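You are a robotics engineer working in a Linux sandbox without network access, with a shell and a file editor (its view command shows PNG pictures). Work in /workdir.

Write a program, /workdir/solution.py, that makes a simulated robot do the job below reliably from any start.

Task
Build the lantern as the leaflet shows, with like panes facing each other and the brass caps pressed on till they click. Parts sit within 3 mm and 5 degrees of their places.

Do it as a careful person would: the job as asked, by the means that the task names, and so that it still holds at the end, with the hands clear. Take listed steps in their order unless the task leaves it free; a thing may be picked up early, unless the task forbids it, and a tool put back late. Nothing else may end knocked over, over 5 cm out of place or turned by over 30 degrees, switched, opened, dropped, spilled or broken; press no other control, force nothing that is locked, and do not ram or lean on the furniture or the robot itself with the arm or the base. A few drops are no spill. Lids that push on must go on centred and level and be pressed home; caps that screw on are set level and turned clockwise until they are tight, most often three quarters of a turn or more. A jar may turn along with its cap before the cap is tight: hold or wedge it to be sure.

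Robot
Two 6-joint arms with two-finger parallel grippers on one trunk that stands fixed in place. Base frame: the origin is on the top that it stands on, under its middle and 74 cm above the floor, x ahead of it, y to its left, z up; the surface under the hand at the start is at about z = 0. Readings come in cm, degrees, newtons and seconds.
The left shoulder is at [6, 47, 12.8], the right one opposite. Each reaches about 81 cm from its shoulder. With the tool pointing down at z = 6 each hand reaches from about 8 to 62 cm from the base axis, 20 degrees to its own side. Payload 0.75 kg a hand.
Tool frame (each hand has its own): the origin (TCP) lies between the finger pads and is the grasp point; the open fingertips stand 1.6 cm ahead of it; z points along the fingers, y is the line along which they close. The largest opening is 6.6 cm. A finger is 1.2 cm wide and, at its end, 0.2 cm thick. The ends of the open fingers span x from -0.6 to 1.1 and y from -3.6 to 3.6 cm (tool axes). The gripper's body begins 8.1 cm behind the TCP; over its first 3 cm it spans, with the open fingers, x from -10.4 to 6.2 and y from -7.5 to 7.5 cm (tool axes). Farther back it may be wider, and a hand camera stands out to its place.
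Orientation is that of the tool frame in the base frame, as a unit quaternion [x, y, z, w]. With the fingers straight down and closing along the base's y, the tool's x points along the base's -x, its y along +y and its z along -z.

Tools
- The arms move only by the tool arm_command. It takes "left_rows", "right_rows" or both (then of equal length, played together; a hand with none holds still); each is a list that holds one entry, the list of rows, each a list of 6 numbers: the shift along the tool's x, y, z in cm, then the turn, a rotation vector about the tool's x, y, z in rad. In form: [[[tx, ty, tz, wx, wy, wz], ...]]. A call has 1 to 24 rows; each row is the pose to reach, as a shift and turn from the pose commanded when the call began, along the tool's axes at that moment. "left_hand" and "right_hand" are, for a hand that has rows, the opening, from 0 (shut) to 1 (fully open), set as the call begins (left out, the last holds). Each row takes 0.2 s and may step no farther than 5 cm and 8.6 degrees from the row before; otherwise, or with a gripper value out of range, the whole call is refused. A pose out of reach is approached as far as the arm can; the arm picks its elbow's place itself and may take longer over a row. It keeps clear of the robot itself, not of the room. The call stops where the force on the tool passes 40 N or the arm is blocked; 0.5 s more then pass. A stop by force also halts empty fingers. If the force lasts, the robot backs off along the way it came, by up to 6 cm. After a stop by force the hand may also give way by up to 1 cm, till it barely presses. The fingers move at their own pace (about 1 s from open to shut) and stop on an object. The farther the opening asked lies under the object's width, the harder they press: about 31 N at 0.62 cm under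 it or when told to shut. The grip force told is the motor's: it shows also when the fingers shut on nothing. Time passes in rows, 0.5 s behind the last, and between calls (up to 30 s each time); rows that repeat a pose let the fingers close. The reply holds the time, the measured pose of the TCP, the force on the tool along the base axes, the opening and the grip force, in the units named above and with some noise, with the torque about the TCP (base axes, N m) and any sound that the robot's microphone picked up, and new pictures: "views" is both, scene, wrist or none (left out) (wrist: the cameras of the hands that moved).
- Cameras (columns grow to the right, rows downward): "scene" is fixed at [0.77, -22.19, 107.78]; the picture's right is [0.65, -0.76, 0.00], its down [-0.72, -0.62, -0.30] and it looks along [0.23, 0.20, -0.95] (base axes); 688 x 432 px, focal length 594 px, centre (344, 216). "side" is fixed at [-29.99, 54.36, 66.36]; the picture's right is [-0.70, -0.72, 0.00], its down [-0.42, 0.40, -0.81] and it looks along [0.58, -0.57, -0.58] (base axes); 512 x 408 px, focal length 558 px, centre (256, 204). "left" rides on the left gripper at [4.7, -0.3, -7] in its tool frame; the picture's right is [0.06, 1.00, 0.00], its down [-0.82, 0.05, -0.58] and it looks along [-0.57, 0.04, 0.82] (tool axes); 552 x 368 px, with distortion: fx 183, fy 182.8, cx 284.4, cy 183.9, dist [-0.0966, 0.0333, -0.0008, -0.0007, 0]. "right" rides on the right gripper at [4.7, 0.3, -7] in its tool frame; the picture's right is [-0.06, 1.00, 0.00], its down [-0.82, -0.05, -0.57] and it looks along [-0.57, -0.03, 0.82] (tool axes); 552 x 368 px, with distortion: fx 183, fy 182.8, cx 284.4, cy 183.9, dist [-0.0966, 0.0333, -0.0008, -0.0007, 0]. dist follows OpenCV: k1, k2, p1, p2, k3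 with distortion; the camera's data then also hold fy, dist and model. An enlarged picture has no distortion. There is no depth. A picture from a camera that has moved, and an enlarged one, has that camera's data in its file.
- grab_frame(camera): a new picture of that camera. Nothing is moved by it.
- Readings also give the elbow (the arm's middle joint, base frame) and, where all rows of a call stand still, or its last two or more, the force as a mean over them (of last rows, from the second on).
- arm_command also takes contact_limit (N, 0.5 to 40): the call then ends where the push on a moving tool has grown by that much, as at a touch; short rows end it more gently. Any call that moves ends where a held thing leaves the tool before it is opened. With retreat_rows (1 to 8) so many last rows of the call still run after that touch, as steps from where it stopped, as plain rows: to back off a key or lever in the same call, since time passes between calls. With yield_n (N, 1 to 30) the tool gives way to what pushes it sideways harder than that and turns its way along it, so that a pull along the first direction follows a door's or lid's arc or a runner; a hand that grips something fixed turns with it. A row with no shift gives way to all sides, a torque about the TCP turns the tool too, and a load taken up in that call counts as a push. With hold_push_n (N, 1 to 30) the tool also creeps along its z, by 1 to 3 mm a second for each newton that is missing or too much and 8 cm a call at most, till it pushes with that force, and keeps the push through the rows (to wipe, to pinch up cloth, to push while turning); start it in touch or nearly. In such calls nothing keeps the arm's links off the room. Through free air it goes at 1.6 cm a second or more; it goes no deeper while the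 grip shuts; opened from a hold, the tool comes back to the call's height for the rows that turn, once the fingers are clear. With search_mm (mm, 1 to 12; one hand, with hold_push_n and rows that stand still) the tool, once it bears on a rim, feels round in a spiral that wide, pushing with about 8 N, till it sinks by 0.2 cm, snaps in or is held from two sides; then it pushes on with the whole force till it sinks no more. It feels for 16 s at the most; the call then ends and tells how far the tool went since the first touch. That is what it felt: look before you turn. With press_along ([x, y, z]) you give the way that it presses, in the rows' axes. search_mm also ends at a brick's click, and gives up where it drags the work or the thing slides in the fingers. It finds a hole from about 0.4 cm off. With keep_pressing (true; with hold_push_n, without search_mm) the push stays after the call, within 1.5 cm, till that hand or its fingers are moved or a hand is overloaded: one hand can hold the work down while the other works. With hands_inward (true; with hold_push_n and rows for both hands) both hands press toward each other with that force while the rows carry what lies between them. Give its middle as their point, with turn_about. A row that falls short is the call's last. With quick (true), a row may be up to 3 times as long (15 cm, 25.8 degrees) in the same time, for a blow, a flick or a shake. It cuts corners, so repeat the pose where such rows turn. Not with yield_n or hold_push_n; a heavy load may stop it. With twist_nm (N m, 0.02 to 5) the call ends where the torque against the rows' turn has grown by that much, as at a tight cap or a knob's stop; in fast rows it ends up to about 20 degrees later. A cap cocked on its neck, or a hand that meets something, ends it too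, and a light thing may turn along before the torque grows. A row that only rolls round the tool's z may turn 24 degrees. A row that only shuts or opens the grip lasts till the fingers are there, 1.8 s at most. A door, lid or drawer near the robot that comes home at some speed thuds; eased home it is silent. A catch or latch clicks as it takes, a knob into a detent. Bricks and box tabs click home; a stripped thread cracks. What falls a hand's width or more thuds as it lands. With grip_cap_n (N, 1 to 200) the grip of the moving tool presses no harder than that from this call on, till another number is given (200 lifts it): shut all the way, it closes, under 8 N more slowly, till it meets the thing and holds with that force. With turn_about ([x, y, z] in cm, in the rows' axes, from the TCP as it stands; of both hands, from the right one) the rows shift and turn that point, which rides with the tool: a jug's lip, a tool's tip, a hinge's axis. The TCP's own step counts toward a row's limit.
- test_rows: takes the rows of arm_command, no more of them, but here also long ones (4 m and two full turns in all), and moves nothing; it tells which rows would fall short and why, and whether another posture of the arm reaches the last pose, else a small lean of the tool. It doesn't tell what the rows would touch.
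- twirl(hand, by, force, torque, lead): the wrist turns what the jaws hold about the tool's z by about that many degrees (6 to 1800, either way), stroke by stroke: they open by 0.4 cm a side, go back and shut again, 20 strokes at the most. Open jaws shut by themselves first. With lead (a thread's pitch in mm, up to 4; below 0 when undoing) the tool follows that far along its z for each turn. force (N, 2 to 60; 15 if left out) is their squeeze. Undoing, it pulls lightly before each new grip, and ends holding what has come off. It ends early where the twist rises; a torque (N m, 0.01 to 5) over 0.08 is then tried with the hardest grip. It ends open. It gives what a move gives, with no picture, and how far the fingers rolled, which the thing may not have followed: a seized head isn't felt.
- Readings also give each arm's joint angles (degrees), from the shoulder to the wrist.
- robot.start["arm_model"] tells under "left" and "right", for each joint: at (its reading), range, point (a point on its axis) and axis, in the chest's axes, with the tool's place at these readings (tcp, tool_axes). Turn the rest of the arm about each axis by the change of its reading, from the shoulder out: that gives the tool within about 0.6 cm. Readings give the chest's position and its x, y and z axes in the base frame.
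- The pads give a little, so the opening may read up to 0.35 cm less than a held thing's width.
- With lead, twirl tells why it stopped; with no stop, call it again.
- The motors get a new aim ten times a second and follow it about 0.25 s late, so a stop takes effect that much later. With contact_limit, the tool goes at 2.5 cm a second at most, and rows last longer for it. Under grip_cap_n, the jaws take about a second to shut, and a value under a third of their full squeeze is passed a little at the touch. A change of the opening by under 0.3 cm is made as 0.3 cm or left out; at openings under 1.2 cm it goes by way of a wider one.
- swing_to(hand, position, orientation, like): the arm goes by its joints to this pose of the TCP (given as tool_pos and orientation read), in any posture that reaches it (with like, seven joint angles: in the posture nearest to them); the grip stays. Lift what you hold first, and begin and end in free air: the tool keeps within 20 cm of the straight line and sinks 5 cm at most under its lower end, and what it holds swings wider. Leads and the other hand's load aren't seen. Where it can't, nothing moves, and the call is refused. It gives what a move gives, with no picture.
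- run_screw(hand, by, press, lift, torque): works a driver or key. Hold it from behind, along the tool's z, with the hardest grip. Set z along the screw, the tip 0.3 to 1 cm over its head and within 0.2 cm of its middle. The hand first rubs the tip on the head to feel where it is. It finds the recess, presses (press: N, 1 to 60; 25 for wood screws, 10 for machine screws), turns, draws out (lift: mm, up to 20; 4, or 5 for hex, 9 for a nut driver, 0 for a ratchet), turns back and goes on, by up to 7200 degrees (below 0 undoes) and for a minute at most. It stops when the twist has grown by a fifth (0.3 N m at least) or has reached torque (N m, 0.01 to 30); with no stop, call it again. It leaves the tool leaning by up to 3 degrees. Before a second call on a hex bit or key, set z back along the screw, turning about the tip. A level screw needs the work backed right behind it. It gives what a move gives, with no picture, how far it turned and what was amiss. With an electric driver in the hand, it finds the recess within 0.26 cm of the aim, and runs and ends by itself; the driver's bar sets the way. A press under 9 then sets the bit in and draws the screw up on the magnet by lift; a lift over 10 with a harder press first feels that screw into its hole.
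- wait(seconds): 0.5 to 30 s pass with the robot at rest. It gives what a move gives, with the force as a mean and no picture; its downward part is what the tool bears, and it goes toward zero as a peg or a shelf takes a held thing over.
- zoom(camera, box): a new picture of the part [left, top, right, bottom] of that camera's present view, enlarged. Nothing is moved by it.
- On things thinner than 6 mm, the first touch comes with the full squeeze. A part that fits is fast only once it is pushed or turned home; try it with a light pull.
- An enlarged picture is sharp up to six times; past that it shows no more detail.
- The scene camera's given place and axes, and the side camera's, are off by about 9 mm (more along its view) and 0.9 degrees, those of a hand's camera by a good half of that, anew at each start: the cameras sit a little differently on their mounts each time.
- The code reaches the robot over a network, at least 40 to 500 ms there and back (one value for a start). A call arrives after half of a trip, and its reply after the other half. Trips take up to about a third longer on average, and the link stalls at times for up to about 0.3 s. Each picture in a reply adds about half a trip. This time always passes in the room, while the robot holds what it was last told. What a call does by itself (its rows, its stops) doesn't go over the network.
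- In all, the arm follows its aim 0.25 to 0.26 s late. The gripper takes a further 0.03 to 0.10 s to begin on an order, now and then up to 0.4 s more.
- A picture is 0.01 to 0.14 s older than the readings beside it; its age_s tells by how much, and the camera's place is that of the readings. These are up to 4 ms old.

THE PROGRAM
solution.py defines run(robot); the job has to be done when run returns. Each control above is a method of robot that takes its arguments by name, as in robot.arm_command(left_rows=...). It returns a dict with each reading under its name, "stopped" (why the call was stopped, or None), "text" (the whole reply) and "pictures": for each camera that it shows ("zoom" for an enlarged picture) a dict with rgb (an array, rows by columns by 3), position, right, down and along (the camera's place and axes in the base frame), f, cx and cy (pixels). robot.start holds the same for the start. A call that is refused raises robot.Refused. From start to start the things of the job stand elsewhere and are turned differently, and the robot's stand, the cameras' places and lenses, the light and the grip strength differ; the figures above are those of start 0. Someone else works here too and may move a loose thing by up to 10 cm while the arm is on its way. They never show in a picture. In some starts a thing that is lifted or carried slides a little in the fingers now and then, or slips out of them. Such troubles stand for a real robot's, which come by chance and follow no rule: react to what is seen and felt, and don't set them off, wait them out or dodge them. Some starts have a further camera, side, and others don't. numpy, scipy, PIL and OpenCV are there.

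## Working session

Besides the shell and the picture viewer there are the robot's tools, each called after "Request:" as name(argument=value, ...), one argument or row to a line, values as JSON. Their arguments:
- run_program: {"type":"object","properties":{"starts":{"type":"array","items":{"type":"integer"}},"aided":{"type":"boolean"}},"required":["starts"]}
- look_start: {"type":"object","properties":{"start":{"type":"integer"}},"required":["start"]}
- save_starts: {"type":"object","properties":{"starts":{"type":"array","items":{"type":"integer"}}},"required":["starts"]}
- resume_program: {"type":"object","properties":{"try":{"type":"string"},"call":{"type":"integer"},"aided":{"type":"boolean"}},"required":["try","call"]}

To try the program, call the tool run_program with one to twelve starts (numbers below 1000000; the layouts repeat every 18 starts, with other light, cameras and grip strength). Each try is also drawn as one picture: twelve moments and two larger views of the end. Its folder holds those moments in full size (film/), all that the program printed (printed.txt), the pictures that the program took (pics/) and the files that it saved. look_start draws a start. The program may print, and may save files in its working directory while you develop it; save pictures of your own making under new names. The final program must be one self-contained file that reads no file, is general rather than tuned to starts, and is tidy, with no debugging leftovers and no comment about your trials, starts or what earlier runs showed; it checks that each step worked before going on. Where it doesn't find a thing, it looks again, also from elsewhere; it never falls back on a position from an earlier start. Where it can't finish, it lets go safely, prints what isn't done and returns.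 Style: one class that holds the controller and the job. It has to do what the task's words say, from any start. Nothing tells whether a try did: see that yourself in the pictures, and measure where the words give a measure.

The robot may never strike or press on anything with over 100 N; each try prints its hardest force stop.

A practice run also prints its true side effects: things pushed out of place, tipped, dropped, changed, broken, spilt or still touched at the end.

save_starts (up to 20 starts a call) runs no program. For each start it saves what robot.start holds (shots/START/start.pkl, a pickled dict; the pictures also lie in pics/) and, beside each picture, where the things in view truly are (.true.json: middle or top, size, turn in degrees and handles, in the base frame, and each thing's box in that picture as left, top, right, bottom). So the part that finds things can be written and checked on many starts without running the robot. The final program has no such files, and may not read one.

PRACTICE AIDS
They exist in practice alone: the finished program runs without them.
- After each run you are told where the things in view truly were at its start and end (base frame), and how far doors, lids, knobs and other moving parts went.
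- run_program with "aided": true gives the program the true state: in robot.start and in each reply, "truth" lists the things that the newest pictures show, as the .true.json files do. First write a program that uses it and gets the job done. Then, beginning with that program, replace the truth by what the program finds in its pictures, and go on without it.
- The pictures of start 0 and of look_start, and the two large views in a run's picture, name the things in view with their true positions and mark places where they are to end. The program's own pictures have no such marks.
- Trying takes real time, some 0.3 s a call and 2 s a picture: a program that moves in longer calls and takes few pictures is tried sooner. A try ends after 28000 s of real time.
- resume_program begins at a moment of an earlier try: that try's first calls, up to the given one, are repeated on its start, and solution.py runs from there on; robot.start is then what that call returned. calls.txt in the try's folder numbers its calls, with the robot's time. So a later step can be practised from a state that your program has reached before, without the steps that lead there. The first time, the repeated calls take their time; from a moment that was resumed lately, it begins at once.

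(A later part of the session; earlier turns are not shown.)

```bash
cd /workdir/src; cat i_handling.py j_job.py y_run.py
```

```text
    # ------------------------------------------------------------ taking and putting

    def around(self, T, kind, margin):
        """The corners of a box round a part at T."""
        points = apply(T, SHAPES[kind].points)
        return np.array(list(itertools.product(*zip(points.min(0) - margin, points.max(0) + margin))))

    def without_spin(self, part, before):
        """A round part's turn about its own axis can't be seen; it keeps the one that it had."""
        if part.kind in ROUND:
            turn = Rotation.align_vectors([part.T[:3, 2]], [before[:3, 2]])[0].as_matrix()
            part.T = pose(turn @ before[:3, :3], part.T[:3, 3])

    def inspect(self, arm, part):
        """Measures a part that lies ahead of the hand. Tells whether it is there."""
        before = part.T
        views = [self.look(arm.name, self.around(part.T, part.kind, 3.0))]
        shift, turn = ((0.3, 0.3, 0.05), 2) if part.kind in ROUND else ((0.15, 0.15, 0.03), (0.5, 0.5, 2))
        self.measure(views, [(part, spread(shift, turn))])
        self.without_spin(part, before)
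        print("   inspect %s %.2f %.2f" % (part.kind, part.match, self.tint_share(part, views)))
        if part.match + 0.3 * self.tint_share(part, views) < 0.45:
            part.T, part.lost = before, True
        return not part.lost

    def take(self, part, plan):
        """Grasps the part and lifts it clear. Tells whether the hand has it."""
        arm, handling = plan.arm, HANDLING[part.kind]
        back = at(0, 0, -handling.back)
        if not self.travel(arm, self.solve(arm, part.T @ plan.grasp @ back), opening=handling.wide):
            return False
        if not self.inspect(arm, part):
            return False
        T = part.T @ plan.grasp
        self.settle(arm, T @ at(0, 0, 1.5 - handling.back), within=0.25, rounds=2)
        if self.settle(arm, T, within=0.12, rounds=3) < 0.5:
            self.set_fingers(arm, 0)
            print("   shut", arm.width)
            if abs(arm.width - handling.width + 0.1) < 0.4:
                arm.held, arm.grip = part, inverse(self.tool(arm)) @ part.T
                arm.grip[1, 3] -= apply(arm.grip, apply(plan.grasp, (0, 0, handling.ahead)))[1]
                self.glide(arm, shifted(self.tool(arm), plan.lift * UP), 0.5, touching=True)
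                if arm.held is part:
                    return True
            self.set_fingers(arm, handling.wide)
        self.glide(arm, self.tool(arm) @ back)
        part.lost = True
        return False

    def target_of(self, part, site):
        """The pose at the site that is nearest to the way in which the part is turned now."""
        T = site.where()
        if part.kind in ROUND:
            return pose(Rotation.align_vectors([T[:3, 2]], [part.T[:3, 2]])[0].as_matrix() @ part.T[:3, :3], T[:3, 3])
        return max(self.turns(part, T), key=lambda option: np.trace(option[:3, :3].T @ part.T[:3, :3]))

    def contact_points(self, part, goal, sink):
        """The part's lowest points as it is now, and where they will first touch."""
        points = part.shape.points
        points = points[points[:, 2] < points[:, 2].min() + 0.5]
        points = points[::max(1, len(points) // 24)]
        return np.vstack([apply(part.T, points), apply(goal, points) + (sink + 0.1) * UP])

    def sight(self, arm, site, slack):
        """Measures the held part, which may have slid, together with what it goes into."""
        part = arm.held
        points = self.contact_points(part, self.target_of(part, site), site.sink)
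        frame = np.vstack([points + d for d in np.vstack([np.eye(3), -np.eye(3)]) * 2.5] + [self.tool(arm)[:3, 3]])
        views = self.pictures_of(np.vstack([points, apply(part.T, part.shape.points[::8])]), frame, without=part)
        tool = self.tool(arm)
        best = Record(match=0.25, T=tool @ arm.grip)
        for slack in (slack, 0.6, 1.5) if views else ():
            part.T = before = tool @ arm.grip
            doubt = about(spread((slack, 0.1, slack), (1.0, 10 * slack, 1.0), tool[:3, :3]), (before - tool)[:3, 3])
            self.measure(views, [(part, doubt)] + site.doubts)
            self.without_spin(part, before)
            if part.match > best.match + 0.05:
                best = Record(match=part.match, T=part.T)
            if part.match > 0.5:
                break
        part.T, arm.grip = best.T, inverse(tool) @ best.T

    def height_over(self, part, site):
        return part.T[2, 3] - site.where()[2, 3]

    def put(self, arm, goal, site):
        """Brings the held part over its site, measures, and lowers it in. Tells whether it went in."""
        part, aside = arm.held, (0, 0)

        def tool_at(height):
            return shifted(self.target_of(part, site) @ inverse(arm.grip), (*aside, height))

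        hover = self.solve(arm, shifted(goal @ inverse(arm.grip), site.rise * UP))
        if not any(arm.held is part and self.travel(arm, hover) for _ in range(2)) or arm.held is not part:
            return False
        self.watch(arm, self.contact_points(part, goal, site.sink),
                   [self.solve(arm, T) for T in self.stations(part, tool_at(0), site.rise)])
        if arm.held is part:
            self.sight(arm, site, 0.3)
        for attempt, aside in enumerate([(0, 0), (0, 0)] + corner_places(0.1)):
            tip = apply(arm.grip, (0, 0, part.shape.points[:, 2].min()))
            if arm.held is part and attempt == 0:
                self.settle(arm, tool_at(site.rise - 0.4), tip, 0.15, 2)
            if arm.held is part:
                self.settle(arm, tool_at(site.sink + 0.7), tip, 0.12, 2)
            if arm.held is part:
                self.sight(arm, site, 0.1 if attempt == 0 else 0.2)
                self.settle(arm, tool_at(site.sink + 0.35), tip, 0.07, 4)
            if arm.held is part and self.lower(arm, site, tool_at):
                return True
            if arm.held is part:
                self.glide(arm, shifted(self.tool(arm), (site.sink + 0.9 - self.height_over(part, site)) * UP), touching=True)
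        return False

    def lower(self, arm, site, tool_at):
        """Lowers the held part from just above its site, as long as it meets nothing. Tells whether it is down."""
        part, depth = arm.held, min(site.sink + 0.15, 1.0)
        self.glide(arm, tool_at(site.sink - depth), 0.25, touching=True)
        print("   entered", offset(part.T, self.target_of(part, site))[:3] - site.sink * UP, arm.force)
        if self.height_over(part, site) > site.sink - 0.5 * depth:
            return False
        for height in np.arange(-0.2, site.sink - depth, 3.3)[::-1]:
            if arm.held is part and self.height_over(part, site) < height + 4.3:
                self.glide(arm, tool_at(height), 0.7, touching=True)
        if arm.held is part:
            self.sight(arm, site, 0.2)
        print("   down", offset(part.T, self.target_of(part, site))[:3], arm.force)
        return arm.held is part and self.height_over(part, site) < min(site.sink - 0.6 * depth, 1.0)

    def let_go(self, arm):
        """Opens the fingers and draws them back from the part."""
        handling, arm.held = HANDLING[arm.held.kind], None
        self.follow(arm, [arm.q], touching=True)
        self.set_fingers(arm, handling.loose)
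        self.glide(arm, self.tool(arm) @ at(0, 0, -handling.back), 0.8)

    def sits(self, part, site):
        """Looks at a part that has been let go. Tells whether it sits where it belongs."""
        goal = part.T = self.target_of(part, site)
        points = apply(goal, part.shape.points[::4])
        points = points[~hidden(goal[:3, 3] + 99 * UP, points, [self.base])]
        views = self.pictures_of(points, self.around(goal, part.kind, 2.5), without=part)
        self.measure(views, [(part, spread((0.1, 0.1, 0.3), (0.7, 0.7, 2)))] + site.doubts)
        self.without_spin(part, goal)
        print("   sits", part.kind, "%.2f" % part.match, deg6(offset(part.T, self.target_of(part, site))))
        part.lost = part.match < 0.4
        return not part.lost and self.is_at(part, site)

    def is_at(self, part, site):
        miss = offset(part.T, self.target_of(part, site))
        return np.linalg.norm(miss[:3]) < 0.28 and np.degrees(np.linalg.norm(miss[3:])) < 5

    def carry(self, part, plan, site):
        """One try at taking a part to a site. If it won't go in, it is put back."""
        arm = plan.arm
        part.misses.append((arm, plan.grasp))
        part.haunts = [part.T]
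        if not self.take(part, plan):
            return False
        origin = part.haunts[0]
        seated = self.put(arm, plan.goal, site)
        if arm.held is part and not seated:
            self.put(arm, origin, self.site(part, lambda: origin, sink=RACK_DEPTH))
        elif np.linalg.norm((part.T - plan.goal)[:2, 3]) < 2:
            part.haunts.insert(0, self.target_of(part, site))
        if arm.held is part:
            self.let_go(arm)
        if seated and self.sits(part, site):
            part.misses = []
            return True
        part.lost = True
        return False

    def press(self, cap, site):
        """Presses on a cap's dome with the fingertips, harder each time, till it is heard to snap."""
        dome = Record(kind="dome", T=cap.T, misses=cap.misses)
        plan = self.plan(dome, [cap.T], 0)
        if plan is None:
            return
        arm, handling = plan.arm, HANDLING["dome"]
        cap.misses.append((arm, plan.grasp))
        if not self.travel(arm, self.solve(arm, cap.T @ plan.grasp @ at(0, 0, -handling.back)), 2.0, handling.wide):
            return
        over, tip = self.target_of(cap, site) @ plan.grasp, (0, 0, handling.ahead)
        self.settle(arm, over, tip, 0.08)
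        self.glide(arm, shifted(over, -0.7 * UP), 0.2, touching=True)
        levers = lever_arms(arm.side, arm.q, tip) / 100
        rest = self.aims_for(arm, arm.q, np.sign(levers))
        for force in (6, 12, 18, 24):
            print("   press", force, apply(self.tool(arm), tip) - apply(over, tip), arm.force)
            sunk = (apply(over, tip) - apply(self.tool(arm), tip))[2] > 1.2
            if self.snapped() or sunk or not self.send(arm, [rest + force * levers / STIFFNESS] * 3):
                break
        self.glide(arm, shifted(self.tool(arm), 1.0 * UP), 0.5, touching=True)
        self.glide(arm, self.tool(arm) @ at(0, 0, -handling.back), touching=True)

    def snapped(self):
        return "snap" in self.heard or "click" in self.heard

    # ------------------------------------------------------------ getting a part to its site

    def site(self, part, where, doubts=(), sink=None, over=0.0):
        """A place for a part: its pose, what that depends on, and how high the part comes in."""
        sink = HANDLING[part.kind].sink if sink is None else sink
        return Record(where=where, doubts=list(doubts), sink=sink, rise=sink + over + 1.2)

    def plan_to(self, part, site, start=None):
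        return self.plan(part, self.turns(part, site.where()), site.rise, start)

    def stopovers(self, part):
        """Free places where the part can be put down to be taken afresh, the handiest first."""
        if part.kind == "post":
            poses = [T @ at(0, 0, 0, yaw) for T in POST_RACK for yaw in SQUARE]
        elif part.kind in ROUND:
            places = sorted(itertools.product(range(-22, 6, 2), range(-36, 37, 2)),
                            key=lambda p: np.hypot(p[0] + 6, abs(p[1]) - 20) + 0.1 * abs(p[1] - part.T[1, 3]))
            poses = [at(x, y, floor_under(np.array([[x, y, 2.0]]), self.bodies)[0]) for x, y in places]
        else:
            poses = PANE_RACK if part.kind == "pane" else [FRAME_REST]
        others, found = [b for b in self.without(part) if b.kind not in ("table", "board")], []
        for T in poses:
            body = Record(shape=part.shape, T=T)
            if part.kind in ROUND:
                floor = floor_under(apply(T, ring(part.shape.radius + 1.5, 3, sides=12)), self.bodies)
                if np.ptp(floor) > 0.05 or any(np.linalg.norm((T - F)[:3, 3]) < 7 for F in found + [part.T]):
                    continue
            if least_gap([body], others, 3.0) >= 3.0:
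                found.append(T)
            if len(found) == (6 if part.kind in ROUND else 16):
                break
        return found

    def rearrange(self, part, site, limit=np.inf):
        """Puts a part down from where it is easier to take to its site. Tells whether it tried."""
        stops = [self.site(part, T.copy, sink=RACK_DEPTH) for T in self.stopovers(part)]
        options = []
        for stop in stops:
            second = self.plan_to(part, site, stop.where())
            first = second and second.cost < limit and self.plan_to(part, stop)
            if first:
                options.append((first.cost + second.cost, first, stop))
        if not options and part.kind in ("cap", "candle") and part.T[2, 2] < 0.7:
            for stop, heading in itertools.product(stops[:3], (0, 45, -45)):
                lying = stop.where() @ at(0, 0, HANDLING[part.kind].width / 2, heading) @ pose(spin(1, -90))
                stop = self.site(part, lying.copy, sink=RACK_DEPTH)
                first = self.plan_to(part, stop)
                if first:
                    options.append((first.cost + abs(heading) / 90, first, stop))
        if options:
            _, plan, stop = min(options, key=lambda option: option[0])
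            print("REARRANGE", part.kind, part.T[:3, 3], stop.where()[:3, 3], stop.where()[:3, 2], plan.arm.name, round(plan.cost, 2), plan.grasp[:3, 2].round(2))
            self.carry(part, plan, stop)
        return bool(options)

    def fit(self, part, site):
        """Takes a part to its site, by way of another place if no single grasp will do."""
        for _ in range(8):
            if part.lost and not self.search(part, part.haunts):
                return False
            if self.is_at(part, site):
                break
            plan = self.plan_to(part, site)
            print("FIT", part.kind, part.T[:3, 3], plan and (plan.arm.name, round(plan.cost, 2), plan.grasp[:3, 2].round(2), plan.grasp[:3, 0].round(2)))
            if (plan is None or plan.cost > 4) and self.rearrange(part, site, plan.cost - 1.5 if plan else np.inf):
                continue
            if plan is None:
                part.lost, part.haunts = True, [part.T]
            elif self.carry(part, plan, site) or (part.kind == "cap" and self.snapped()):
                break
        else:
            return False
        part.placed, part.lost = True, False
        return True

    # ------------------------------------------------------------ the sites in the lantern

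    def base_doubt(self):
        return [(self.base, spread((0.08, 0.08, 0.01), (0.03, 0.03, 0.5)))]

    def post_doubts(self, corners):
        return [(self.posts[corner], spread((0.04, 0.04, 0.02), (0.3, 0.3, 1.5))) for corner in corners]

    def frame_doubt(self):
        return [(self.frame, spread((0.06, 0.06, 0.03), (0.2, 0.2, 0.5)))]

    def socket_site(self, post, corner):
        """A post's place, with its grooves facing its neighbours."""
        T = at(*POST_PITCH * np.array(corner), BASE_HEIGHT, 90 + 90 * CORNERS.index(corner))
        return self.site(post, lambda: self.base.T @ T, self.base_doubt())

    def groove_site(self, pane, corners):
        posts = [self.posts[corner] for corner in corners]

        def where():
            ends = [apply(a.T, (0, 0, POST_HEIGHT)) + 0.8 * max(a.T[:3, 0], -a.T[:3, 1], key=(b.T - a.T)[:3, 3].dot)
                    for a, b in (posts, posts[::-1])]
            x, y, _ = ends[1] - ends[0]
            return at(*np.mean(ends, 0)[:2], self.base.T[2, 3] + BASE_HEIGHT, np.degrees(np.arctan2(y, x)))

        return self.site(pane, where, self.base_doubt() + self.post_doubts(corners), over=PIN_HEIGHT - 0.5)

    def pin_site(self, cap, corner):
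        return self.site(cap, lambda: at(*apply(self.posts[corner].T, (0, 0, POST_HEIGHT + FRAME_HEIGHT))),
                         self.base_doubt() + self.frame_doubt() + self.post_doubts([corner]))

    # ------------------------------------------------------------ the leaflet's steps

    def get_ready(self):
        """Finds the kit, calibrates both arms on it and finds the loose parts."""
        self.find_board()
        for arm in self.arms:
            self.take_aim(arm, arm.q + (0, -4, 0, 0, 0, 0))
        for arm in self.arms:
            self.travel(arm, self.home(arm), 5.0, FULL_OPENING)
        views = []
        for arm in self.arms:
            views += self.calibrate(arm)
            if len(arm.sightings) < 5:
                return False
            if arm is self.arms[0]:
                self.robot_pose[:] = self.robot_pose @ at(*arm.calibration[8:10], 0)
                arm.calibration[8:10] = 0
        views = [view for view in views if view.match > 0.5] + next(self.overviews())
        panes = sorted(self.all_of("pane"), key=lambda pane: self.tint_share(pane, views, "teal")
                       - self.tint_share(pane, views, "orange"))
        for pane, tint in zip(panes, ("orange", "orange", "teal", "teal")):
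            pane.tint = tint
        for part in (self.lid, self.candle, *self.caps):
            self.search(part, views=views)
        return True

    def make_room(self):
        """Moves caps and lid away that could hardly be taken once the lantern stands."""
        for part in (self.lid, *self.caps):
            if part.lost or np.linalg.norm((part.T - self.base.T)[:2, 3]) > 19:
                continue
            top = self.base.T @ at(0, 0, BASE_HEIGHT + POST_HEIGHT + FRAME_HEIGHT)
            site, now = self.site(part, top.copy), self.bodies
            self.bodies = [b for b in now if b.kind not in ("post", "pane", "frame")] + [Record(shape=LANTERN, T=self.base.T)]
            plan = self.plan_to(part, site)
            self.bodies = now
            print("ROOM", part.kind, part.T[:3, 3], plan and round(plan.cost, 2))
            if plan is None or plan.cost > 2.5:
                self.rearrange(part, site)

    def put_candle(self):
        recess = at(0, 0, BASE_HEIGHT - RECESS_DEPTH)
        return self.fit(self.candle, self.site(self.candle, lambda: self.base.T @ recess, self.base_doubt()))

    def stand_posts(self):
        for corner in ((1, -1), (-1, -1), (1, 1), (-1, 1)):
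            self.make_room()
            posts = [post for post in self.all_of("post") if not post.placed]
            plans = [self.plan_to(post, self.socket_site(post, corner)) for post in posts]
            post = self.posts[corner] = posts[np.argmin([plan.cost if plan else 99 - p.T[1, 3] for p, plan in zip(posts, plans)])]
            if not self.fit(post, self.socket_site(post, corner)):
                return False
        return True

    def slide_in_panes(self):
        """Goes round the lantern, taking the two colours in turn."""
        last = None
        for corners in (((-1, 1), (1, 1)), ((1, -1), (1, 1)), ((-1, -1), (1, -1)), ((-1, -1), (-1, 1))):
            pane = max((p for p in self.all_of("pane") if not p.placed and p.tint != last), key=lambda p: p.T[1, 3])
            if not self.fit(pane, self.groove_site(pane, corners)):
                return False
            last = pane.tint
        return True

    def lay_frame(self):
        def where():
            middle = np.mean([apply(post.T, (0, 0, POST_HEIGHT + 1.5)) for post in self.posts.values()], 0)
            return pose(self.base.T[:3, :3], (*middle[:2], self.base.T[2, 3] + BASE_HEIGHT + POST_HEIGHT))

        return self.fit(self.frame, self.site(self.frame, where, self.base_doubt() + self.post_doubts(CORNERS)))

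    def press_on_cap(self, cap, corner):
        site, self.heard = self.pin_site(cap, corner), ""
        for _ in range(4):
            if not self.snapped() and self.fit(cap, site) and not self.snapped():
                self.press(cap, site)
                cap.placed = self.snapped() or self.sits(cap, site)
            if self.snapped():
                cap.T, cap.lost = self.target_of(cap, site), False
                return True
            if cap.lost and cap.T is None:
                break
        return False

    def press_on_caps(self):
        costs = {}
        for (k, cap), corner in itertools.product(enumerate(self.caps), CORNERS):
            plan = not cap.lost and self.plan_to(cap, self.pin_site(cap, corner))
            costs[k, corner] = min(plan.cost, 6) if plan else 6
        corners = min(itertools.permutations(CORNERS), key=lambda order: sum(costs[pair] for pair in enumerate(order)))
        return all([self.press_on_cap(self.caps[k], corner) for k, corner in sorted(enumerate(corners), key=costs.get)])

    def put_lid(self):
        hole = at(0, 0, FRAME_HEIGHT - PLUG_HEIGHT)
        return self.fit(self.lid, self.site(self.lid, lambda: self.frame.T @ hole,
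                                            self.base_doubt() + self.frame_doubt(), over=1.5))

    def build(self):
        steps = [("find the kit", self.get_ready), ("set the candle in the base", self.put_candle),
                 ("stand the posts", self.stand_posts), ("slide in the panes", self.slide_in_panes),
                 ("lay the top frame on", self.lay_frame), ("press the caps on", self.press_on_caps),
                 ("put the lid on", self.put_lid)]
        while steps and steps[0][1]():
            steps.pop(0)
        for arm in self.arms:
            self.travel(arm, self.home(arm))
        print("Not done: " + ", ".join(name for name, _ in steps) + "." if steps else "The lantern is built.")


def run(robot):
    LanternBuilder(robot).build()
```

```bash
cd /workdir; cat build.sh ev.sh lg.sh; cat src/z_debug.py; cat x5.py x6.py 2>/dev/null; ls; cat src/c_edges.py
```

```text
#!/bin/bash
# build.sh [experiment file]: dev build; build.sh final: the clean program
cd /workdir
if [ "$1" = final ]; then cat src/[a-y]_*.py > solution.py; else cat src/[a-y]_*.py src/z_debug.py $1 > solution.py; fi
python3 -m py_compile solution.py && wc -l solution.py
#!/bin/bash
# unusual events of runs
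for d in "$@"; do echo "== $d"; grep -E '^(FIT|REARR|Not|Trace)|!!|<(take|put|sits|search|fit)>.*False|Error' $d/log.txt | grep -v -E "None \['heard: snap'\]" | sed -E 's/np.float64//; s/array//g; s/ +/ /g; s/cpu [0-9.]+ //' | awk '/^FIT/{last=$2; next} /!!/{print "  ["last"]" substr($0,1,95); next} {print "  ["last"]" substr($0,1,60)}'; done
#!/bin/bash
# brief log
grep -E '^(FIT|REARR|Not|The l|Trace)|!!|<(take|put|sits|search|fit)>.*False|<search>|press [0-9]|Error' $1/log.txt | sed -E 's/np.float64//; s/array//g; s/ +/ /g' | awk '/^FIT/{print substr($0,1,58); next} /!!/{print substr($0,1,110); next} {print substr($0,1,110)}'

# ======== development hooks
import pickle, time, os, traceback, copy
np.set_printoptions(precision=2, suppress=True, linewidth=200)
DBG = Record(n=0, clock=0, me=None, save=True)
def overlay(view, bodies, sc=1, step=4, col=(0, 255, 0), im=None):
    if im is None: im = cv2.resize(view.rgb[:, :, ::-1], None, fx=sc, fy=sc, interpolation=cv2.INTER_CUBIC)
    for b in bodies:
        p, d = visible_edges(view, b, bodies, step)
        for u in project(view, apply(b.T, p)) * sc: im[int(u[1]), int(u[0])] = col
    return im
def deg6(o): return np.r_[o[:3], np.degrees(o[3:])]
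def slim(v):
    return Record(**{k: x for k, x in vars(v).items() if k not in ('maps', 'image')})
_adjust = adjust
def adjust(views, bodies, free, *a, **k):
    _adjust(views, bodies, free, *a, **k)
    if not DBG.save: return
    DBG.n += 1
    os.makedirs('ov', exist_ok=True)
    print('  [%d] t=%.0f' % (DBG.n, DBG.clock), ' '.join('%s %.2f/%d d%.2f' % (v.name, v.match, v.count, np.linalg.norm(offset(v.T, v.prior)[:3])) for v in views),
          '|', ' '.join('%s %.2f/%d %s' % (b.kind, b.match, b.count, deg6(offset(b.T, b.prior))) for b in free))
    cv2.imwrite('ov/%03d.jpg' % DBG.n, np.hstack([cv2.copyMakeBorder(overlay(v, bodies), 0, max(w.size[1] for w in views) - v.size[1], 0, 0, 0) for v in views]), [cv2.IMWRITE_JPEG_QUALITY, 92, cv2.IMWRITE_JPEG_SAMPLING_FACTOR, cv2.IMWRITE_JPEG_SAMPLING_FACTOR_444])
_read = LanternBuilder.read
def read(self, reply):
    DBG.clock = reply['clock']; DBG.last = reply
    extra = [l for l in reply['text'].split('\n') if l.strip() and not (l.startswith(('left_', 'right_', 'chest', 'clock')) or 'joints allow' in l or 'stops so far' in l)]
    if reply['stopped'] or extra: print('  !! t=%.0f' % DBG.clock, reply['stopped'], extra)
    _read(self, reply)
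LanternBuilder.read = read
def quiet(name):
    f = getattr(LanternBuilder, name)
    def g(self, *a, **k):
        old, DBG.save = DBG.save, False
        try: return f(self, *a, **k)
        finally: DBG.save = old
    setattr(LanternBuilder, name, g)
quiet('find_board')
import sys
_log = open('log.txt', 'w', buffering=1)
_print = print
def print(*a, **k): _print(*a, file=_log, **k)
def add_truth(me):
    th = me.robot.start['truth']; b = np.array([t for t in th if t['name'] == 'lantern base'][0]['centre']) * [1, 1, 0]
    for t in th:
        k = t['name'].split()[-1]
        if k in ROUND and t['tilt'] < 45: me.add(k, at(*(np.array(t['centre']) - b - UP * t['size'][2] / 2)))
def dump(me, name='state.pkl', **more):
    more.update(board_colours=me.board_colours)
    pickle.dump(dict(bodies=me.bodies, arms=me.arms, robot_pose=me.robot_pose, cameras=me.cameras, **more), open(name, 'wb'))

def tell_truth(me, body):
    th = DBG.truth
    if not th: return
    o = DBG.origin
    near = [t for t in th if t['name'].split()[-1] == body.kind]
    if not near: return
    c = apply(body.T, body.shape.centre)
    t = min(near, key=lambda t: np.linalg.norm(np.array(t['centre']) - o - c))
    print('      truth', body.kind, np.array(t['centre']) - o, 'yaw', t['yaw'], 'tilt', t['tilt'], '| est', c, 'yaw %.1f tilt %.1f' % (np.degrees(np.arctan2(body.T[1, 0], body.T[0, 0])), angle_between(body.T[:3, 2], UP)))
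DBG.truth = None
_look = LanternBuilder.look
def look(self, *a, **k):
    zoom = self.robot.zoom
    def z(**kw):
        r = zoom(**kw); DBG.truth = r.get('truth'); DBG.clock = r.get('clock', DBG.clock); return r
    self.robot = Record(start=self.robot.start, zoom=z, real=self.robot)
    try: return _look(self, *a, **k)
    finally: self.robot = self.robot.real
LanternBuilder.look = look
_measure = LanternBuilder.measure
def measure(self, views, doubts):
    _measure(self, views, doubts)
    if DBG.save and doubts: tell_truth(self, doubts[0][0])
LanternBuilder.measure = measure
def traced(name):
    f = getattr(LanternBuilder, name)
    def g(self, *a, **k):
        t0, c0 = DBG.clock, time.process_time()
        r = f(self, *a, **k)
        print('  <%s> t=%.0f..%.0f cpu %.1f -> %s' % (name, t0, DBG.clock, time.process_time() - c0, r if isinstance(r, (bool, float, np.bool_, type(None))) else '.'))
        return r
    setattr(LanternBuilder, name, g)
for _n in ('take', 'put', 'sits', 'settle', 'travel', 'post_hand', 'examine'): traced(_n)

_likeliest = LanternBuilder.likeliest
def likeliest(self, part, views, guesses, doubt):
    old, DBG.save = DBG.save, False
    try: s = _likeliest(self, part, views, guesses, doubt)
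    finally: DBG.save = old
    if DBG.save:
        print('   likeliest', part.kind, len(guesses), 'score %.2f tint %.2f' % (s, self.tint_share(part, views)), apply(part.T, part.shape.centre), part.T[:3, 2], [v.name for v in views])
        DBG.n += 1
        if len(guesses) > 1: pickle.dump(dict(views=[slim(v) for v in views], guesses=guesses, doubt=doubt, part=part, bodies=self.bodies, colours=self.board_colours), open('ov/like%03d.pkl' % DBG.n, 'wb'))
        else: cv2.imwrite('ov/%03d_%s.jpg' % (DBG.n, part.kind), np.hstack([cv2.copyMakeBorder(overlay(v, [part]), 0, max(w.size[1] for w in views) - v.size[1], 0, 0, 0) for v in views]), [cv2.IMWRITE_JPEG_QUALITY, 92, cv2.IMWRITE_JPEG_SAMPLING_FACTOR, cv2.IMWRITE_JPEG_SAMPLING_FACTOR_444])
    return s
LanternBuilder.likeliest = likeliest

class Counting:
    def __init__(self, robot, n=0): self.real, self.start, self.Refused = robot, robot.start, robot.Refused; DBG.calls = n
    def __getattr__(self, name):
        f = getattr(self.real, name)
        def g(**k):
            DBG.calls += 1; return f(**k)
        return g
def snapshot(me):
    os.makedirs('st', exist_ok=True)
    pickle.dump({k: v for k, v in vars(me).items() if k != 'robot' and not callable(v)}, open('st/%04d.pkl' % DBG.calls, 'wb')); print('STATE', DBG.calls, 't=%.0f' % DBG.clock)
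def restore(robot, run, n):
    me = LanternBuilder.__new__(LanternBuilder); vars(me).update(pickle.load(open('/workdir/runs/%s/st/%04d.pkl' % (run, n), 'rb')))
    me.robot = Counting(robot, n); return me
_fit = LanternBuilder.fit
def fit(self, part, site):
    if DBG.save: snapshot(self)
    return _fit(self, part, site)
LanternBuilder.fit = fit
for _n in ('press', 'search', 'fit'): traced(_n)
def guarded(robot, job, me=None):
    me = me or LanternBuilder(Counting(robot)); t0 = time.process_time()
    th = robot.start.get('truth')
    if th:
        b = [t for t in th if t['name'] == 'lantern base']
        DBG.origin = np.array(b[0]['centre'] if b else inverse(me.robot_pose)[:3, 3].round(1)) * [1, 1, 0]
    try: job(me)
    except Exception: traceback.print_exc(file=_log); _print('EXC')
    finally:
        snapshot(me); L = open('log.txt').read()
        _print([l for l in L.split('\n') if l.startswith(('Not done', 'The lantern'))], 'snaps', L.count('heard: snap'), 'cpu %.0f' % (time.process_time() - t0))
def run(robot): guarded(robot, lambda me: me.build())
_view_of = LanternBuilder.view_of
def view_of(self, name, picture):
    if name not in HANDS: return _view_of(self, name, picture)
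    arm = self.arms[HANDS.index(name)]; q0 = arm.q.copy(); T0 = self.tool(arm)
    v = _view_of(self, name, picture)
    print('      pic-read', name, 'dq', arm.q - q0, 'dT', deg6(offset(self.tool(arm), T0)), 'aim-q', arm.aim - q0)
    if arm.held:
        q1 = arm.q.copy(); self.read(DBG.robot.wait(seconds=0.5)); print('      wait dq', arm.q - q0); arm.q = q1
    return v
LanternBuilder.view_of = view_of
def job(me):
    DBG.robot = me.robot
    n = [0]; low = me.lower
    def lower(*a):
        n[0] += 1
        if n[0] == 3: raise SystemError
        return low(*a)
    me.lower = lower
    me.put_candle()
def run(robot): guarded(robot, job, restore(robot, '015_start5', int(open('/workdir/v/n').read())))
__pycache__
build.sh
dev.py
dump.py
ed.py
ev.sh
ex1.py
ex2.py
ex3.py
ex4.py
exlib.py
fitk.py
fr.py
geo0.py
kin0.py
lg.sh
meas.py
mock.py
pics
pnp1.py
runs
sheet.py
shots
solution.py
src
start0
t1.py
t10.py
t11.py
t12.py
t13.py
t14.py
t2.py
t3.py
t4.py
t5.py
t6.py
t7.py
t8.py
t9.py
v
vis0.py
x1.py
x2.py
x3.py
x4.py
x5.py
x6.py
x7.py
# ---------------------------------------------------------------- edges in pictures

def make_view(picture, T, covariance):
    """An undistorted picture with the pose of its camera and the covariance of that pose."""
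    rgb = picture["rgb"]
    return Record(rgb=rgb, image=cv2.GaussianBlur(np.sqrt(rgb.astype(np.float32) + 4), (0, 0), 0.7),
                  f=picture["f"], centre=np.array([picture["cx"], picture["cy"]], float),
                  size=np.array(rgb.shape[1::-1]), T=T, covariance=covariance, maps={}, blockers=[], riders=[])


def camera_pose(picture):
    u, _, vt = np.linalg.svd(np.array([picture["right"], picture["down"], picture["along"]]).T)
    return pose(u @ vt, picture["position"])


def project(view, points):
    local = (points - view.T[:3, 3]) @ view.T[:3, :3]
    return local[..., :2] / np.maximum(local[..., 2:], 0.1) * view.f + view.centre


def in_picture(view, points, border=4):
    uv = project(view, points)
    ahead = (points - view.T[:3, 3]) @ view.T[:3, 2] > 1
    return ahead & ((uv > border) & (uv < view.size - border)).all(-1)


def unseen(view, points, bodies):
    """Which points are hidden by the bodies, by the view's own blockers or by what rides with its camera."""
    riders = [Record(shape=b.shape, T=view.T @ b.T) for b in view.riders]
    return hidden(view.T[:3, 3], points, bodies + view.blockers + riders)


def visible_edges(view, body, bodies, step=6.0, border=4):
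    """Points on the body's outline and sharp edges that the view shows, and the edges' directions.

    Both are in the body's frame, and the points lie about step pixels apart.
    """
    edges = body.shape.edges
    eye = apply(inverse(body.T), view.T[:3, 3])
    sight = eye - edges[:, :3]
    front, other = (sight * edges[:, 6:9]).sum(1) > 0, (sight * edges[:, 9:12]).sum(1) > 0
    edges = edges[(front != other) | (front & (edges[:, 12] > 0))]
    lengths = np.linalg.norm(edges[:, 3:6] - edges[:, :3], axis=1)
    points, index = along_edges(edges, np.ceil(lengths / 0.04).astype(int))
    directions = unit(edges[:, 3:6] - edges[:, :3])[index]
    world = apply(body.T, points)
    stride = project(view, world + 0.04 * directions @ body.T[:3, :3].T) - project(view, world)
    run = np.cumsum(np.linalg.norm(stride, axis=1) * in_picture(view, world, border)) // step
    keep = np.flatnonzero(np.diff(run, prepend=0) > 0)
    keep = keep[~unseen(view, world[keep], bodies)]
    return points[keep], directions[keep]


def edge_geometry(view, T, points, directions):
    """World points, their pixels, the edges' normals in the picture and how a shift moves them across."""
    world = apply(T, points)
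    uv = project(view, world)
    tangent = unit(project(view, world + 0.01 * directions @ T[:3, :3].T) - uv)
    normal = np.c_[-tangent[:, 1], tangent[:, 0]]
    depth = np.maximum((world - view.T[:3, 3]) @ view.T[:3, 2], 0.1)
    across = np.c_[normal * view.f, -(normal * (uv - view.centre)).sum(1)] / depth[:, None]
    return world, uv, normal, across @ view.T[:3, :3].T


def nearest_edge(view, uv, normal, reach):
    """Distance along the normal to the likeliest edge within about reach pixels, and its strength."""
    span = int(2 * reach + 2)
    across, along = np.arange(-span - 1, span + 2), np.arange(-2.0, 3.0)
    tangent = np.c_[normal[:, 1], -normal[:, 0]]
    grid = (uv[:, None, None] - 0.5 + across[:, None, None] * normal[:, None, None]
            + along[:, None] * tangent[:, None, None]).astype(np.float32).reshape(len(uv), -1, 2)
    colours = cv2.remap(view.image, grid[..., 0], grid[..., 1], cv2.INTER_LINEAR, borderMode=cv2.BORDER_REPLICATE)
    colours = colours.reshape(len(uv), len(across), len(along), 3).mean(2)
    slope = np.sqrt(((colours[:, 2:] - colours[:, :-2]) ** 2).mean(2)) / 2
    before, peak, after = slope[:, :-2], slope[:, 1:-1], slope[:, 2:]
    distance = across[2:-2] + np.clip((before - after) / np.minimum(before - 2 * peak + after, -1e-6) / 2, -1, 1)
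    strength = ((peak > before) & (peak >= after) & (peak > 0.06)) * peak / (peak + 0.25)
    best = np.arange(len(uv)), (strength * np.exp(-0.5 * (distance / reach) ** 2)).argmax(1)
    return distance[best], strength[best]


def colour_terms(rgb):
    """Logarithms of the green, and of the red and the blue as shares of the green."""
    logs = np.log(rgb.astype(np.float32) + 6)
    return logs[..., [1, 0, 2]] - logs[..., 1:2] * np.float32((0, 1, 1))


def tinted(view, tint, board_colour):
    """The pixels of a tint, judged against the colour that the board has in this camera."""
    if tint not in view.maps:
        light, red, blue = np.moveaxis(colour_terms(cv2.blur(view.rgb, (3, 3))) - board_colour, -1, 0)
        warm, reddish = blue < -0.28, red > 0.2 + 0.17 * np.minimum(-blue, 1)
        view.maps.update(brass=warm & ~reddish, orange=warm & reddish, teal=(red < -0.4) & (light > -2),
                         white=(blue > 0.1) & (red < -0.05) & (light > -0.15))
    return view.maps[tint]


def edge_maps(view, level):
    """Edge strength for eight directions of the normal, in the picture halved `level` times."""
    if level not in view.maps:
        image = view.image
        for _ in range(level):
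            image = cv2.resize(cv2.GaussianBlur(image, (3, 3), 0), None, fx=0.5, fy=0.5, interpolation=cv2.INTER_AREA)
        gx, gy = cv2.Sobel(image, -1, 1, 0, scale=1 / 8), cv2.Sobel(image, -1, 0, 1, scale=1 / 8)
        xx, xy, yy = [cv2.transform(a * b, np.full((1, 3), 1 / 3)) for a, b in ((gx, gx), (gx, gy), (gy, gy))]
        maps = []
        for a in np.arange(8) * np.pi / 8:
            c, s = float(np.cos(a)), float(np.sin(a))
            across = np.maximum(c * c * xx + 2 * c * s * xy + s * s * yy, 0)
            m = np.maximum(np.sqrt(across) - 1.5 * np.sqrt(np.maximum(xx + yy - across, 0)), 0)
            maps.append(cv2.GaussianBlur((255 * m / (m + 0.4)).astype(np.uint8), (3, 3), 0))
        view.maps[level] = np.array(maps)
    return view.maps[level]


def pixels_after(view, points, pivot, steps):
    """Where the points would show after each of the steps, which turn about the pivot."""
    R = view.T[:3, :3].T @ Rotation.from_rotvec(steps[:, 3:]).as_matrix()
    origin = (pivot + steps[:, :3] - view.T[:3, 3]) @ view.T[:3, :3]
    local = R.astype(np.float32) @ (points - pivot).T.astype(np.float32) + origin[:, :, None].astype(np.float32)
    return local[:, :2] * (view.f / np.maximum(local[:, 2:], 0.1)) + view.centre[:, None].astype(np.float32)


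def cells(image, uv):
    """Rows and columns for stacks of pixel places, and which of them lie in the image."""
    u, v = uv.astype(np.int32).transpose(1, 0, 2)
    inside = (u >= 0) & (u < image.shape[-1]) & (v >= 0) & (v < image.shape[-2])
    return v * inside, u * inside, inside


def breed(score, covariance, rng, tries=2000):
    """The best step by score(steps, scatter): steps are drawn, and the best scattered ever less."""
    values, vectors = np.linalg.eigh(covariance)
    root = vectors * np.sqrt(np.maximum(values, 0))
    draws = rng.normal(size=(tries, 6)) * rng.uniform(0.5, 1.5, (tries, 1))
    draws[0] = 0
    for scatter in (0.4, 0.25, 0.15, 0.08, 0.04, 0.0):
        total = score(draws @ root.T, scatter) * (1 - 0.005 * (draws ** 2).sum(1))
        best = draws[np.argsort(-total)[:40]]
        draws = np.vstack([best, np.repeat(best, 20, 0) + scatter * rng.normal(size=(800, 6))])
    return root @ best[0]


def search_edges(groups, pivot, covariance, rng):
    """The step that best lays edge points on edges. A group is a view, points and their normals."""
    groups = [(view, points, np.round(np.arctan2(n[:, 1], n[:, 0]) * 8 / np.pi).astype(int) % 8)
              for view, points, n in groups if len(points)]
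    if not groups:
        return np.zeros(6)
    sample = rng.multivariate_normal(np.zeros(6), covariance, 60)
    widths = [np.median(pixels_after(view, points, pivot, sample).std(0).max(0)) for view, points, _ in groups]

    def score(steps, scatter):
        total = np.zeros(len(steps))
        for (view, points, direction), width in zip(groups, widths):
            level = int(np.clip(np.round(np.log2(0.4 * scatter * width + 1e-3)), 0, 3))
            maps = edge_maps(view, level)
            row, column, inside = cells(maps, pixels_after(view, points, pivot, steps) / 2 ** level)
            total += np.where(inside, maps[direction, row, column], 15).sum(1)
        return total

    return breed(score, covariance, rng)


def search_shades(view, points, shades, pivot, covariance, rng):
    """The step that best makes the picture's brightness at the points follow their expected shades."""
    grey = view.image[..., :2].mean(2)
    blurred = {size: cv2.GaussianBlur(grey, (0, 0), size) for size in (2, 6)}
    uv = np.stack(np.meshgrid(*[np.arange(4, n + 8, 8) for n in view.size]), -1)
    rays = np.c_[(uv.reshape(-1, 2) - view.centre) / view.f, np.ones(uv.size // 2)]
    covered = hidden(np.zeros(3), 20 * rays, view.riders).reshape(uv.shape[:2])
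    covered = cv2.dilate(covered.astype(np.uint8), np.ones((3, 3), np.uint8)) > 0

    def score(steps, scatter):
        row, column, inside = cells(grey, pixels_after(view, points, pivot, steps))
        inside &= ~covered[row // 8, column // 8]
        weight = inside.astype(np.float32) / np.maximum(inside.sum(1, keepdims=True), 1)
        a, b = [x - (x * weight).sum(1, keepdims=True) for x in (blurred[6 if scatter > 0.2 else 2][row, column], shades)]
        agreement = (a * b * weight).sum(1) / np.sqrt((a * a * weight).sum(1) * (b * b * weight).sum(1) + 1e-6)
        return np.maximum(agreement, 0) * inside.mean(1) ** 0.25

    return breed(score, covariance, rng, 3000)


def adjust(views, bodies, free, reaches=(4, 3, 2, 1.5, 1.2)):
    """Fits the views' poses and those of the free bodies together to the edges in the pictures.

    Each of them has a pose T to start from and a prior with a covariance. They get their new T and
    its covariance `fitted`; each body gets the share of its edges that were found, and their number.
    """
    movers = views + free
    block = {id(m): slice(6 * k, 6 * k + 6) for k, m in enumerate(movers)}
    prior = np.zeros((6 * len(movers),) * 2)
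    for m in movers:
        prior[block[id(m)], block[id(m)]] = np.linalg.inv(m.covariance + spread(1e-3, 1e-3))
    for turn, reach in enumerate(reaches):
        if turn in (0, 2):
            seen = [(v, b, *visible_edges(v, b, bodies)) for v in views for b in bodies]
            seen = [entry for entry in seen if len(entry[2])]
        terms = []
        for view, body, points, directions in seen:
            world, uv, normal, across = edge_geometry(view, body.T, points, directions)
            J = np.zeros((len(uv), len(prior)))
            for m, sign in ((view, -1), (body, 1)):
                if id(m) in block:
                    J[:, block[id(m)]] = sign * np.c_[across, np.cross(world - m.T[:3, 3], across)]
            slack = np.hypot(0.6, 0.03 * np.linalg.norm(across, axis=1))
            terms.append((J, *nearest_edge(view, uv, normal, reach), slack))
        H, step = prior, np.zeros(len(prior))
        if terms:
            J, distance, strength, slack = [np.concatenate(column) for column in zip(*terms)]
            pull = prior @ np.concatenate([offset(m.prior, m.T) for m in movers])
            for _ in range(4):
                weight = 0.3 * strength / slack ** 2 / (1 + ((distance - J @ step) / (reach * slack)) ** 2) ** 2
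                H = prior + J.T @ (J * weight[:, None])
                step = np.linalg.solve(H, pull + J.T @ (weight * distance))
        for m in movers:
            m.T = nudged(m.T, step[block[id(m)]])
    fitted = np.linalg.inv(H)
    for m in movers:
        m.fitted = fitted[block[id(m)], block[id(m)]]
    for m in views + bodies:
        found = [strength * (abs(distance - J @ step) < 1.5 * slack)
                 for (J, distance, strength, slack), (v, b, _, _) in zip(terms, seen) if m is v or m is b]
        m.count = sum(map(len, found))
        m.match = sum(f.sum() for f in found) / max(m.count, 1)
```

```bash
cd /workdir; for d in runs/018_*; do echo "== $d"; grep -E '   press|!!.*(snap|force|N)' $d/log.txt | sed -E 's/ +/ /g' | cut -c1-100 | tr '\n' ';' | sed 's/heard: //g; s/None//g' | cut -c1-1300; echo; done
```

```text
== runs/018_start110
 press 6 [-0.01 0.07 -0.42] [4. 6.3 9.4]; press 12 [-0.08 -0.03 -0.46] [-1.3 -3.2 9.9]; !! t=806  ['snap']; press 18 [-0.11 -0.03 -0.58] [ 6.6 12.2 27. ]; !! t=844  ['snap']; press 6 [-0.02 -0.01 -0.37] [12.7 14.2 6.7]; press 12 [-0.04 -0.04 -0.46] [ 7.3 6.2 17.1]; !! t=899  ['snap']; press 18 [-0.08 -0.1 -0.54] [ 0.8 -0.1 18. ]; press 6 [ 0.03 0.13 -0.35] [12.5 17.5 4.7]; press 12 [-0.17 -0.13 -0.45] [-0.5 -2.3 8.6]; press 18 [-0.17 -0.12 -0.55] [ 5.1 8.1 24. ]; !! t=965  ['snap']; press 24 [-0.22 -0.12 -0.65] [ 3.9 7.3 29.5];

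== runs/018_start114
 !! t=924  ['snap']; press 6 [-0.06 -0.01 -0.32] [ 2.5 3. -0.6]; press 12 [-0.13 -0.09 -0.4 ] [-2. -2. 10.3]; !! t=987  ['snap']; press 18 [-0.14 -0.09 -0.52] [ 8.5 8.2 26.2]; press 6 [ 0.05 0.03 -0.39] [ 2. 1.2 10.6]; press 12 [ 0.06 0.04 -0.42] [ 2.6 2.6 14.8]; !! t=1045  ['snap']; press 18 [ 0.01 -0.07 -0.55] [ 4.8 7.5 25.8]; press 6 [-0.07 0.01 -0.25] [11.1 16.2 6.5]; press 12 [-0.2 -0.26 -0.38] [-6.5 -9.7 4.4]; press 18 [-0.18 -0.22 -0.42] [ 4.1 6.8 21.3]; press 24 [-0.2 -0.25 -0.45] [ 1.2 0.9 25.1]; !! t=1111 stopped in row 2 (right hand): the force on the tool passed its limit at 40 N (the readin; press 6 [-0.02 0.02 -0.25] [11.5 16.1 7.2]; press 12 [-0.15 -0.08 -0.39] [-2.1 -4. 8.7]; press 18 [-0.17 -0.1 -0.44] [ 0. 1.8 18.2]; press 24 [-0.18 -0.17 -0.45] [ 1.7 3.4 26. ]; !! t=1132 stopped in row 2 (right hand): the force on the tool passed its limit at 40 N (the readin; press 6 [ 0.12 0.13 -0.28] [ 6.1 12.2 17.8]; press 12 [ 0.12 0.05 -0.35] [ 3.5 4.7 17. ]; !! t=1153  ['snap']; press 18 [ 0.09 -0.03 -0.45] [-2.1 -3.6 17.5];

== runs/018_start115
 !! t=144  ["right hand out of reach, approached as far as the arm can: row 16 (row 16: the arm ; !! t=186  ["right hand out of reach, approached as far as the arm can: row 11 (row 11: the arm ; !! t=188  ["right hand out of reach, approached as far as the arm can: row 2 (row 2: the arm wo; !! t=189  ["right hand out of reach, approached as far as the arm can: row 2 (row 2: the arm wo; !! t=758  ['snap']; press 6 [ 0.03 -0.02 -0.35] [ 8. 17.7 8. ]; press 12 [ 0.03 -0.02 -0.4 ] [ 4.2 8. 16.4]; !! t=820  ['snap']; press 18 [ 0.03 -0.05 -0.53] [ 2.9 8.2 24.3]; !! t=869  ['snap']; press 6 [-0.04 -0.02 -0.22] [5.7 8.8 2.7]; press 12 [-0.17 -0.12 -0.42] [-4.6 -7.8 7.2]; !! t=940  ['snap']; press 18 [-0.16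 -0.15 -0.5 ] [ 3.2 5.8 21.2];

== runs/018_start116
 !! t=110  ["right hand out of reach, approached as far as the arm can: row 17 (row 17: the arm ; !! t=112  ["right hand out of reach, approached as far as the arm can: row 1 (row 1: the arm wo; !! t=148  ["right hand out of reach, approached as far as the arm can: row 18 (row 18: the arm ; !! t=149  ["right hand out of reach, approached as far as the arm can: row 1 (row 1: the arm wo; !! t=152  ["right hand out of reach, approached as far as the arm can: row 4 (row 4: the arm wo; !! t=206  ["right hand out of reach, approached as far as the arm can: row 17 (row 17: the arm ; !! t=208  ["right hand out of reach, approached as far as the arm can: row 1 (row 1: the arm wo; !! t=210  ["right hand out of reach, approached as far as the arm can: row 3 (row 3: the arm wo; press 6 [ 0.15 0.16 -0.44] [ 7.9 8.1 18.8]; press 12 [ 0.16 0.12 -0.46] [ 3.6 3.7 17.1]; !! t=944  ['snap']; press 18 [ 0.12 0.06 -0.55] [ 4.3 5.4 25.1]; !! t=1026  ['snap']; press 6 [ 0.05 0.12 -0.39] [ 5. 11.8 17.9]; !! t=1095  ['snap']; press 12 [ 0.03 0.05 -0.49] [ 2.9 9.1 19.8]; press 6 [ 0.06 0.13 -0.32] [ 6.2 9.1 13.8]; !! t=1172  ['snap']; press 12 [ 0.05 -0.01 -0.45] [ 5.6 10.4 19.3];

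== runs/018_start117
 press 6 [-0.04 -0.05 -0.35] [ 5.4 13.6 6.6]; !! t=744  ['snap']; press 12 [-0.06 -0.08 -0.48] [ 2.7 5.9 18.4]; press 6 [-0.02 0.04 -0.31] [10.8 15.3 6.6]; press 12 [ 0.01 0.03 -0.32] [-5.6 -7.2 7.9]; !! t=811  ['snap']; press 18 [-0.02 0. -0.42] [ 1.4 0.4 19.8]; press 6 [ 0.02 0.07 -0.38] [ 6.4 -13.6 4.3]; !! t=875  ['snap']; press 12 [-0. 0.16 -0.54] [ 1.6 -3.8 14.4]; press 6 [ 0.03 0.03 -0.27] [ 9. -18.5 6.9]; press 12 [-0.05 0.14 -0.37] [-3.7 7.5 7.1]; press 18 [-0.11 0.13 -0.45] [ 3.1 -8. 23.7]; !! t=950  ['snap']; press 24 [-0.05 0.16 -0.47] [ 5.5 -13. 33. ];

== runs/018_start119
 press 6 [-0.01 -0. -0.41] [-1.4 -1.9 5.6]; press 12 [-0.03 -0.03 -0.45] [ 1.4 4. 14.5]; !! t=756  ['snap']; press 18 [-0.08 -0.12 -0.54] [ 6.6 10.3 26.5]; press 6 [-0.07 -0.02 -0.31] [11. 11.7 4.8]; !! t=804  ['snap']; press 12 [-0.12 -0.16 -0.52] [ 5.9 8.6 18.8]; press 6 [-0. -0.05 -0.31] [ 8.2 -15.1 6.5]; press 12 [ 0. -0. -0.35] [ 0.6 -0.3 11.7]; !! t=874  ['snap']; press 18 [-0.06 0.1 -0.46] [-3.8 7.2 12.1]; press 6 [-0.02 0.08 -0.31] [ 12. -16. 7.6]; press 12 [-0.06 0.17 -0.46] [ 7.6 -9. 18.7]; press 18 [-0.1 0.25 -0.46] [ 1.6 -0.8 19.4]; press 24 [-0.09 0.31 -0.5 ] [ 10.9 -12.6 34.7]; !! t=975 stopped in row 3 (left hand): the force on the tool passed its limit at 40 N (the readings;

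== runs/018_start120
 press 6 [-0.06 0.04 -0.37] [ 6.8 -19.3 7.2]; !! t=888  ['snap']; press 12 [-0.1 0.1 -0.49] [ 5.4 -13.9 20.9]; !! t=942  ['snap']; !! t=990  ['snap']; press 6 [ 0.02 -0.06 -0.35] [ 4.9 -10.5 6.8]; press 12 [-0.04 -0.02 -0.37] [ 0.7 -0.9 12.3]; press 18 [-0.08 0.05 -0.5 ] [ 3.5 -6.9 24.4]; press 24 [-0.11 0.14 -0.5 ] [ 5.2 -10.8 32.9]; !! t=1070 stopped in row 3 (left hand): the force on the tool passed its limit at 40 N (the reading;

== runs/018_start121
 !! t=799  ['snap']; !! t=855  ['snap']; !! t=936  ['snap']; !! t=995  ['snap'];

== runs/018_start122
 press 6 [-0.01 -0.01 -0.3 ] [11. 15.4 7.9]; press 12 [-0.02 -0.08 -0.36] [ 8. 10.7 19.5]; !! t=786  ['snap']; press 18 [-0.11 -0.23 -0.45] [ 1.9 0.2 17.7]; press 6 [ 0.01 0.02 -0.36] [ 12.7 -17.4 6.9]; !! t=869  ['snap']; press 12 [-0.01 0.01 -0.51] [ 9. -12.8 21.3]; press 6 [ 0.06 0.07 -0.23] [13.3 15.1 7.5]; press 12 [ 0.02 -0.03 -0.31] [-1.1 -0.8 10.4]; !! t=945  ['snap']; press 18 [-0.06 -0.09 -0.45] [ 7.7 9. 24.9]; press 6 [-0.03 -0.11 -0.11] [ 17.4 -16.3 7.2]; press 12 [-0.07 -0.05 -0.25] [12.5 -9.9 21.1]; press 18 [-0.11 0.02 -0.28] [ 9.8 -8.6 25.4]; !! t=1012 stopped in row 3 (left hand): the force on the tool passed its limit at 40 N (the reading; !! t=1015  ['snap'];

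== runs/018_start123
 !! t=760  ['snap']; press 6 [ 0.04 0.01 -0.31] [11.6 15.6 7.4]; press 12 [ 0. 0.02 -0.33] [-3.8 -4.7 9. ]; !! t=826  ['snap']; press 18 [ 0.03 0.01 -0.45] [ 2.5 3.1 22.1]; !! t=871  ['snap']; !! t=889  ["right hand out of reach, approached as far as the arm can: row 2 (row 2: the arm wo; !! t=923  ["right hand out of reach, approached as far as the arm can: row 3 (row 3: the arm wo; press 6 [ 0.09 -0.14 -0.33] [ 2.7 -4.5 11.9]; !! t=1001  ['snap']; press 12 [ 0.06 -0.14 -0.45] [ 6.4 -11.1 20.9];

== runs/018_start124
 press 6 [ 0.05 0.03 -0.35] [3.6 2.9 4.1]; press 12 [ 0.02 -0.03 -0.37] [-0.7 -1.3 10.3]; !! t=811  ['snap']; press 18 [ 0. -0.09 -0.49] [ 4.1 6.7 23.2]; press 6 [ 0.02 -0.01 -0.35] [ 10.4 -15.5 7.5]; press 12 [-0.01 0.04 -0.39] [-1.1 -0.2 10.3]; !! t=873  ['snap']; press 18 [-0.07 0.18 -0.52] [ 4.4 -4.6 22.6]; press 6 [ 0.16 0.2 -0.35] [10.9 9.9 17.7]; press 12 [ 0.09 0.12 -0.35] [ 0.3 -1.1 13.2]; !! t=951  ['snap']; press 18 [ 0.08 0.06 -0.46] [10.2 8.8 28.4]; press 6 [-0.01 0.03 -0.24] [ 15.2 -13.9 6. ]; press 12 [-0.03 0.06 -0.31] [ 2.5 -1.5 11.4]; press 18 [-0.06 0.15 -0.4 ] [-0.4 1.7 17.5]; !! t=1023 stopped in row 3 (left hand): the force on the tool passed its limit at 40 N (the reading; press 6 [-0.05 -0.03 -0.31] [ 15.1 -13.4 7.2]; press 12 [-0.09 0. -0.37] [ 6. -4.8 15.5]; !! t=1042  ['snap']; press 18 [-0.14 0.23 -0.59] [ 9.8 -7.8 23.3];

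== runs/018_start125
 press 6 [ 0.04 0.04 -0.36] [ 6.6 10.3 10.5]; press 12 [ 0.05 0.05 -0.37] [ 1.9 3.6 16.4]; !! t=1035  ['snap']; press 18 [-0.01 -0.04 -0.48] [ 2.3 5.1 25.6]; press 6 [ 0.1 0.03 -0.33] [ 8.1 7.1 11.3]; press 12 [ 0.11 0.04 -0.34] [ 4. 3.5 16.8]; !! t=1138  ['snap']; press 18 [ 0.13 0. -0.43] [-3.8 -3.4 16.8]; press 6 [-0.01 -0. -0.32] [10.2 21.2 8.7]; press 12 [ 0.02 0.04 -0.37] [ 5.5 10. 19.3]; !! t=1219  ['snap']; press 18 [ 0.01 0.03 -0.48] [-1.3 -3.7 18. ]; !! t=1237 stopped in row 1 (right hand): the force on the tool passed its limit at 40 N (the readin; !! t=1310  ['snap']; press 6 [-0.02 -0.03 -0.25] [13.7 18.1 7.9];
```

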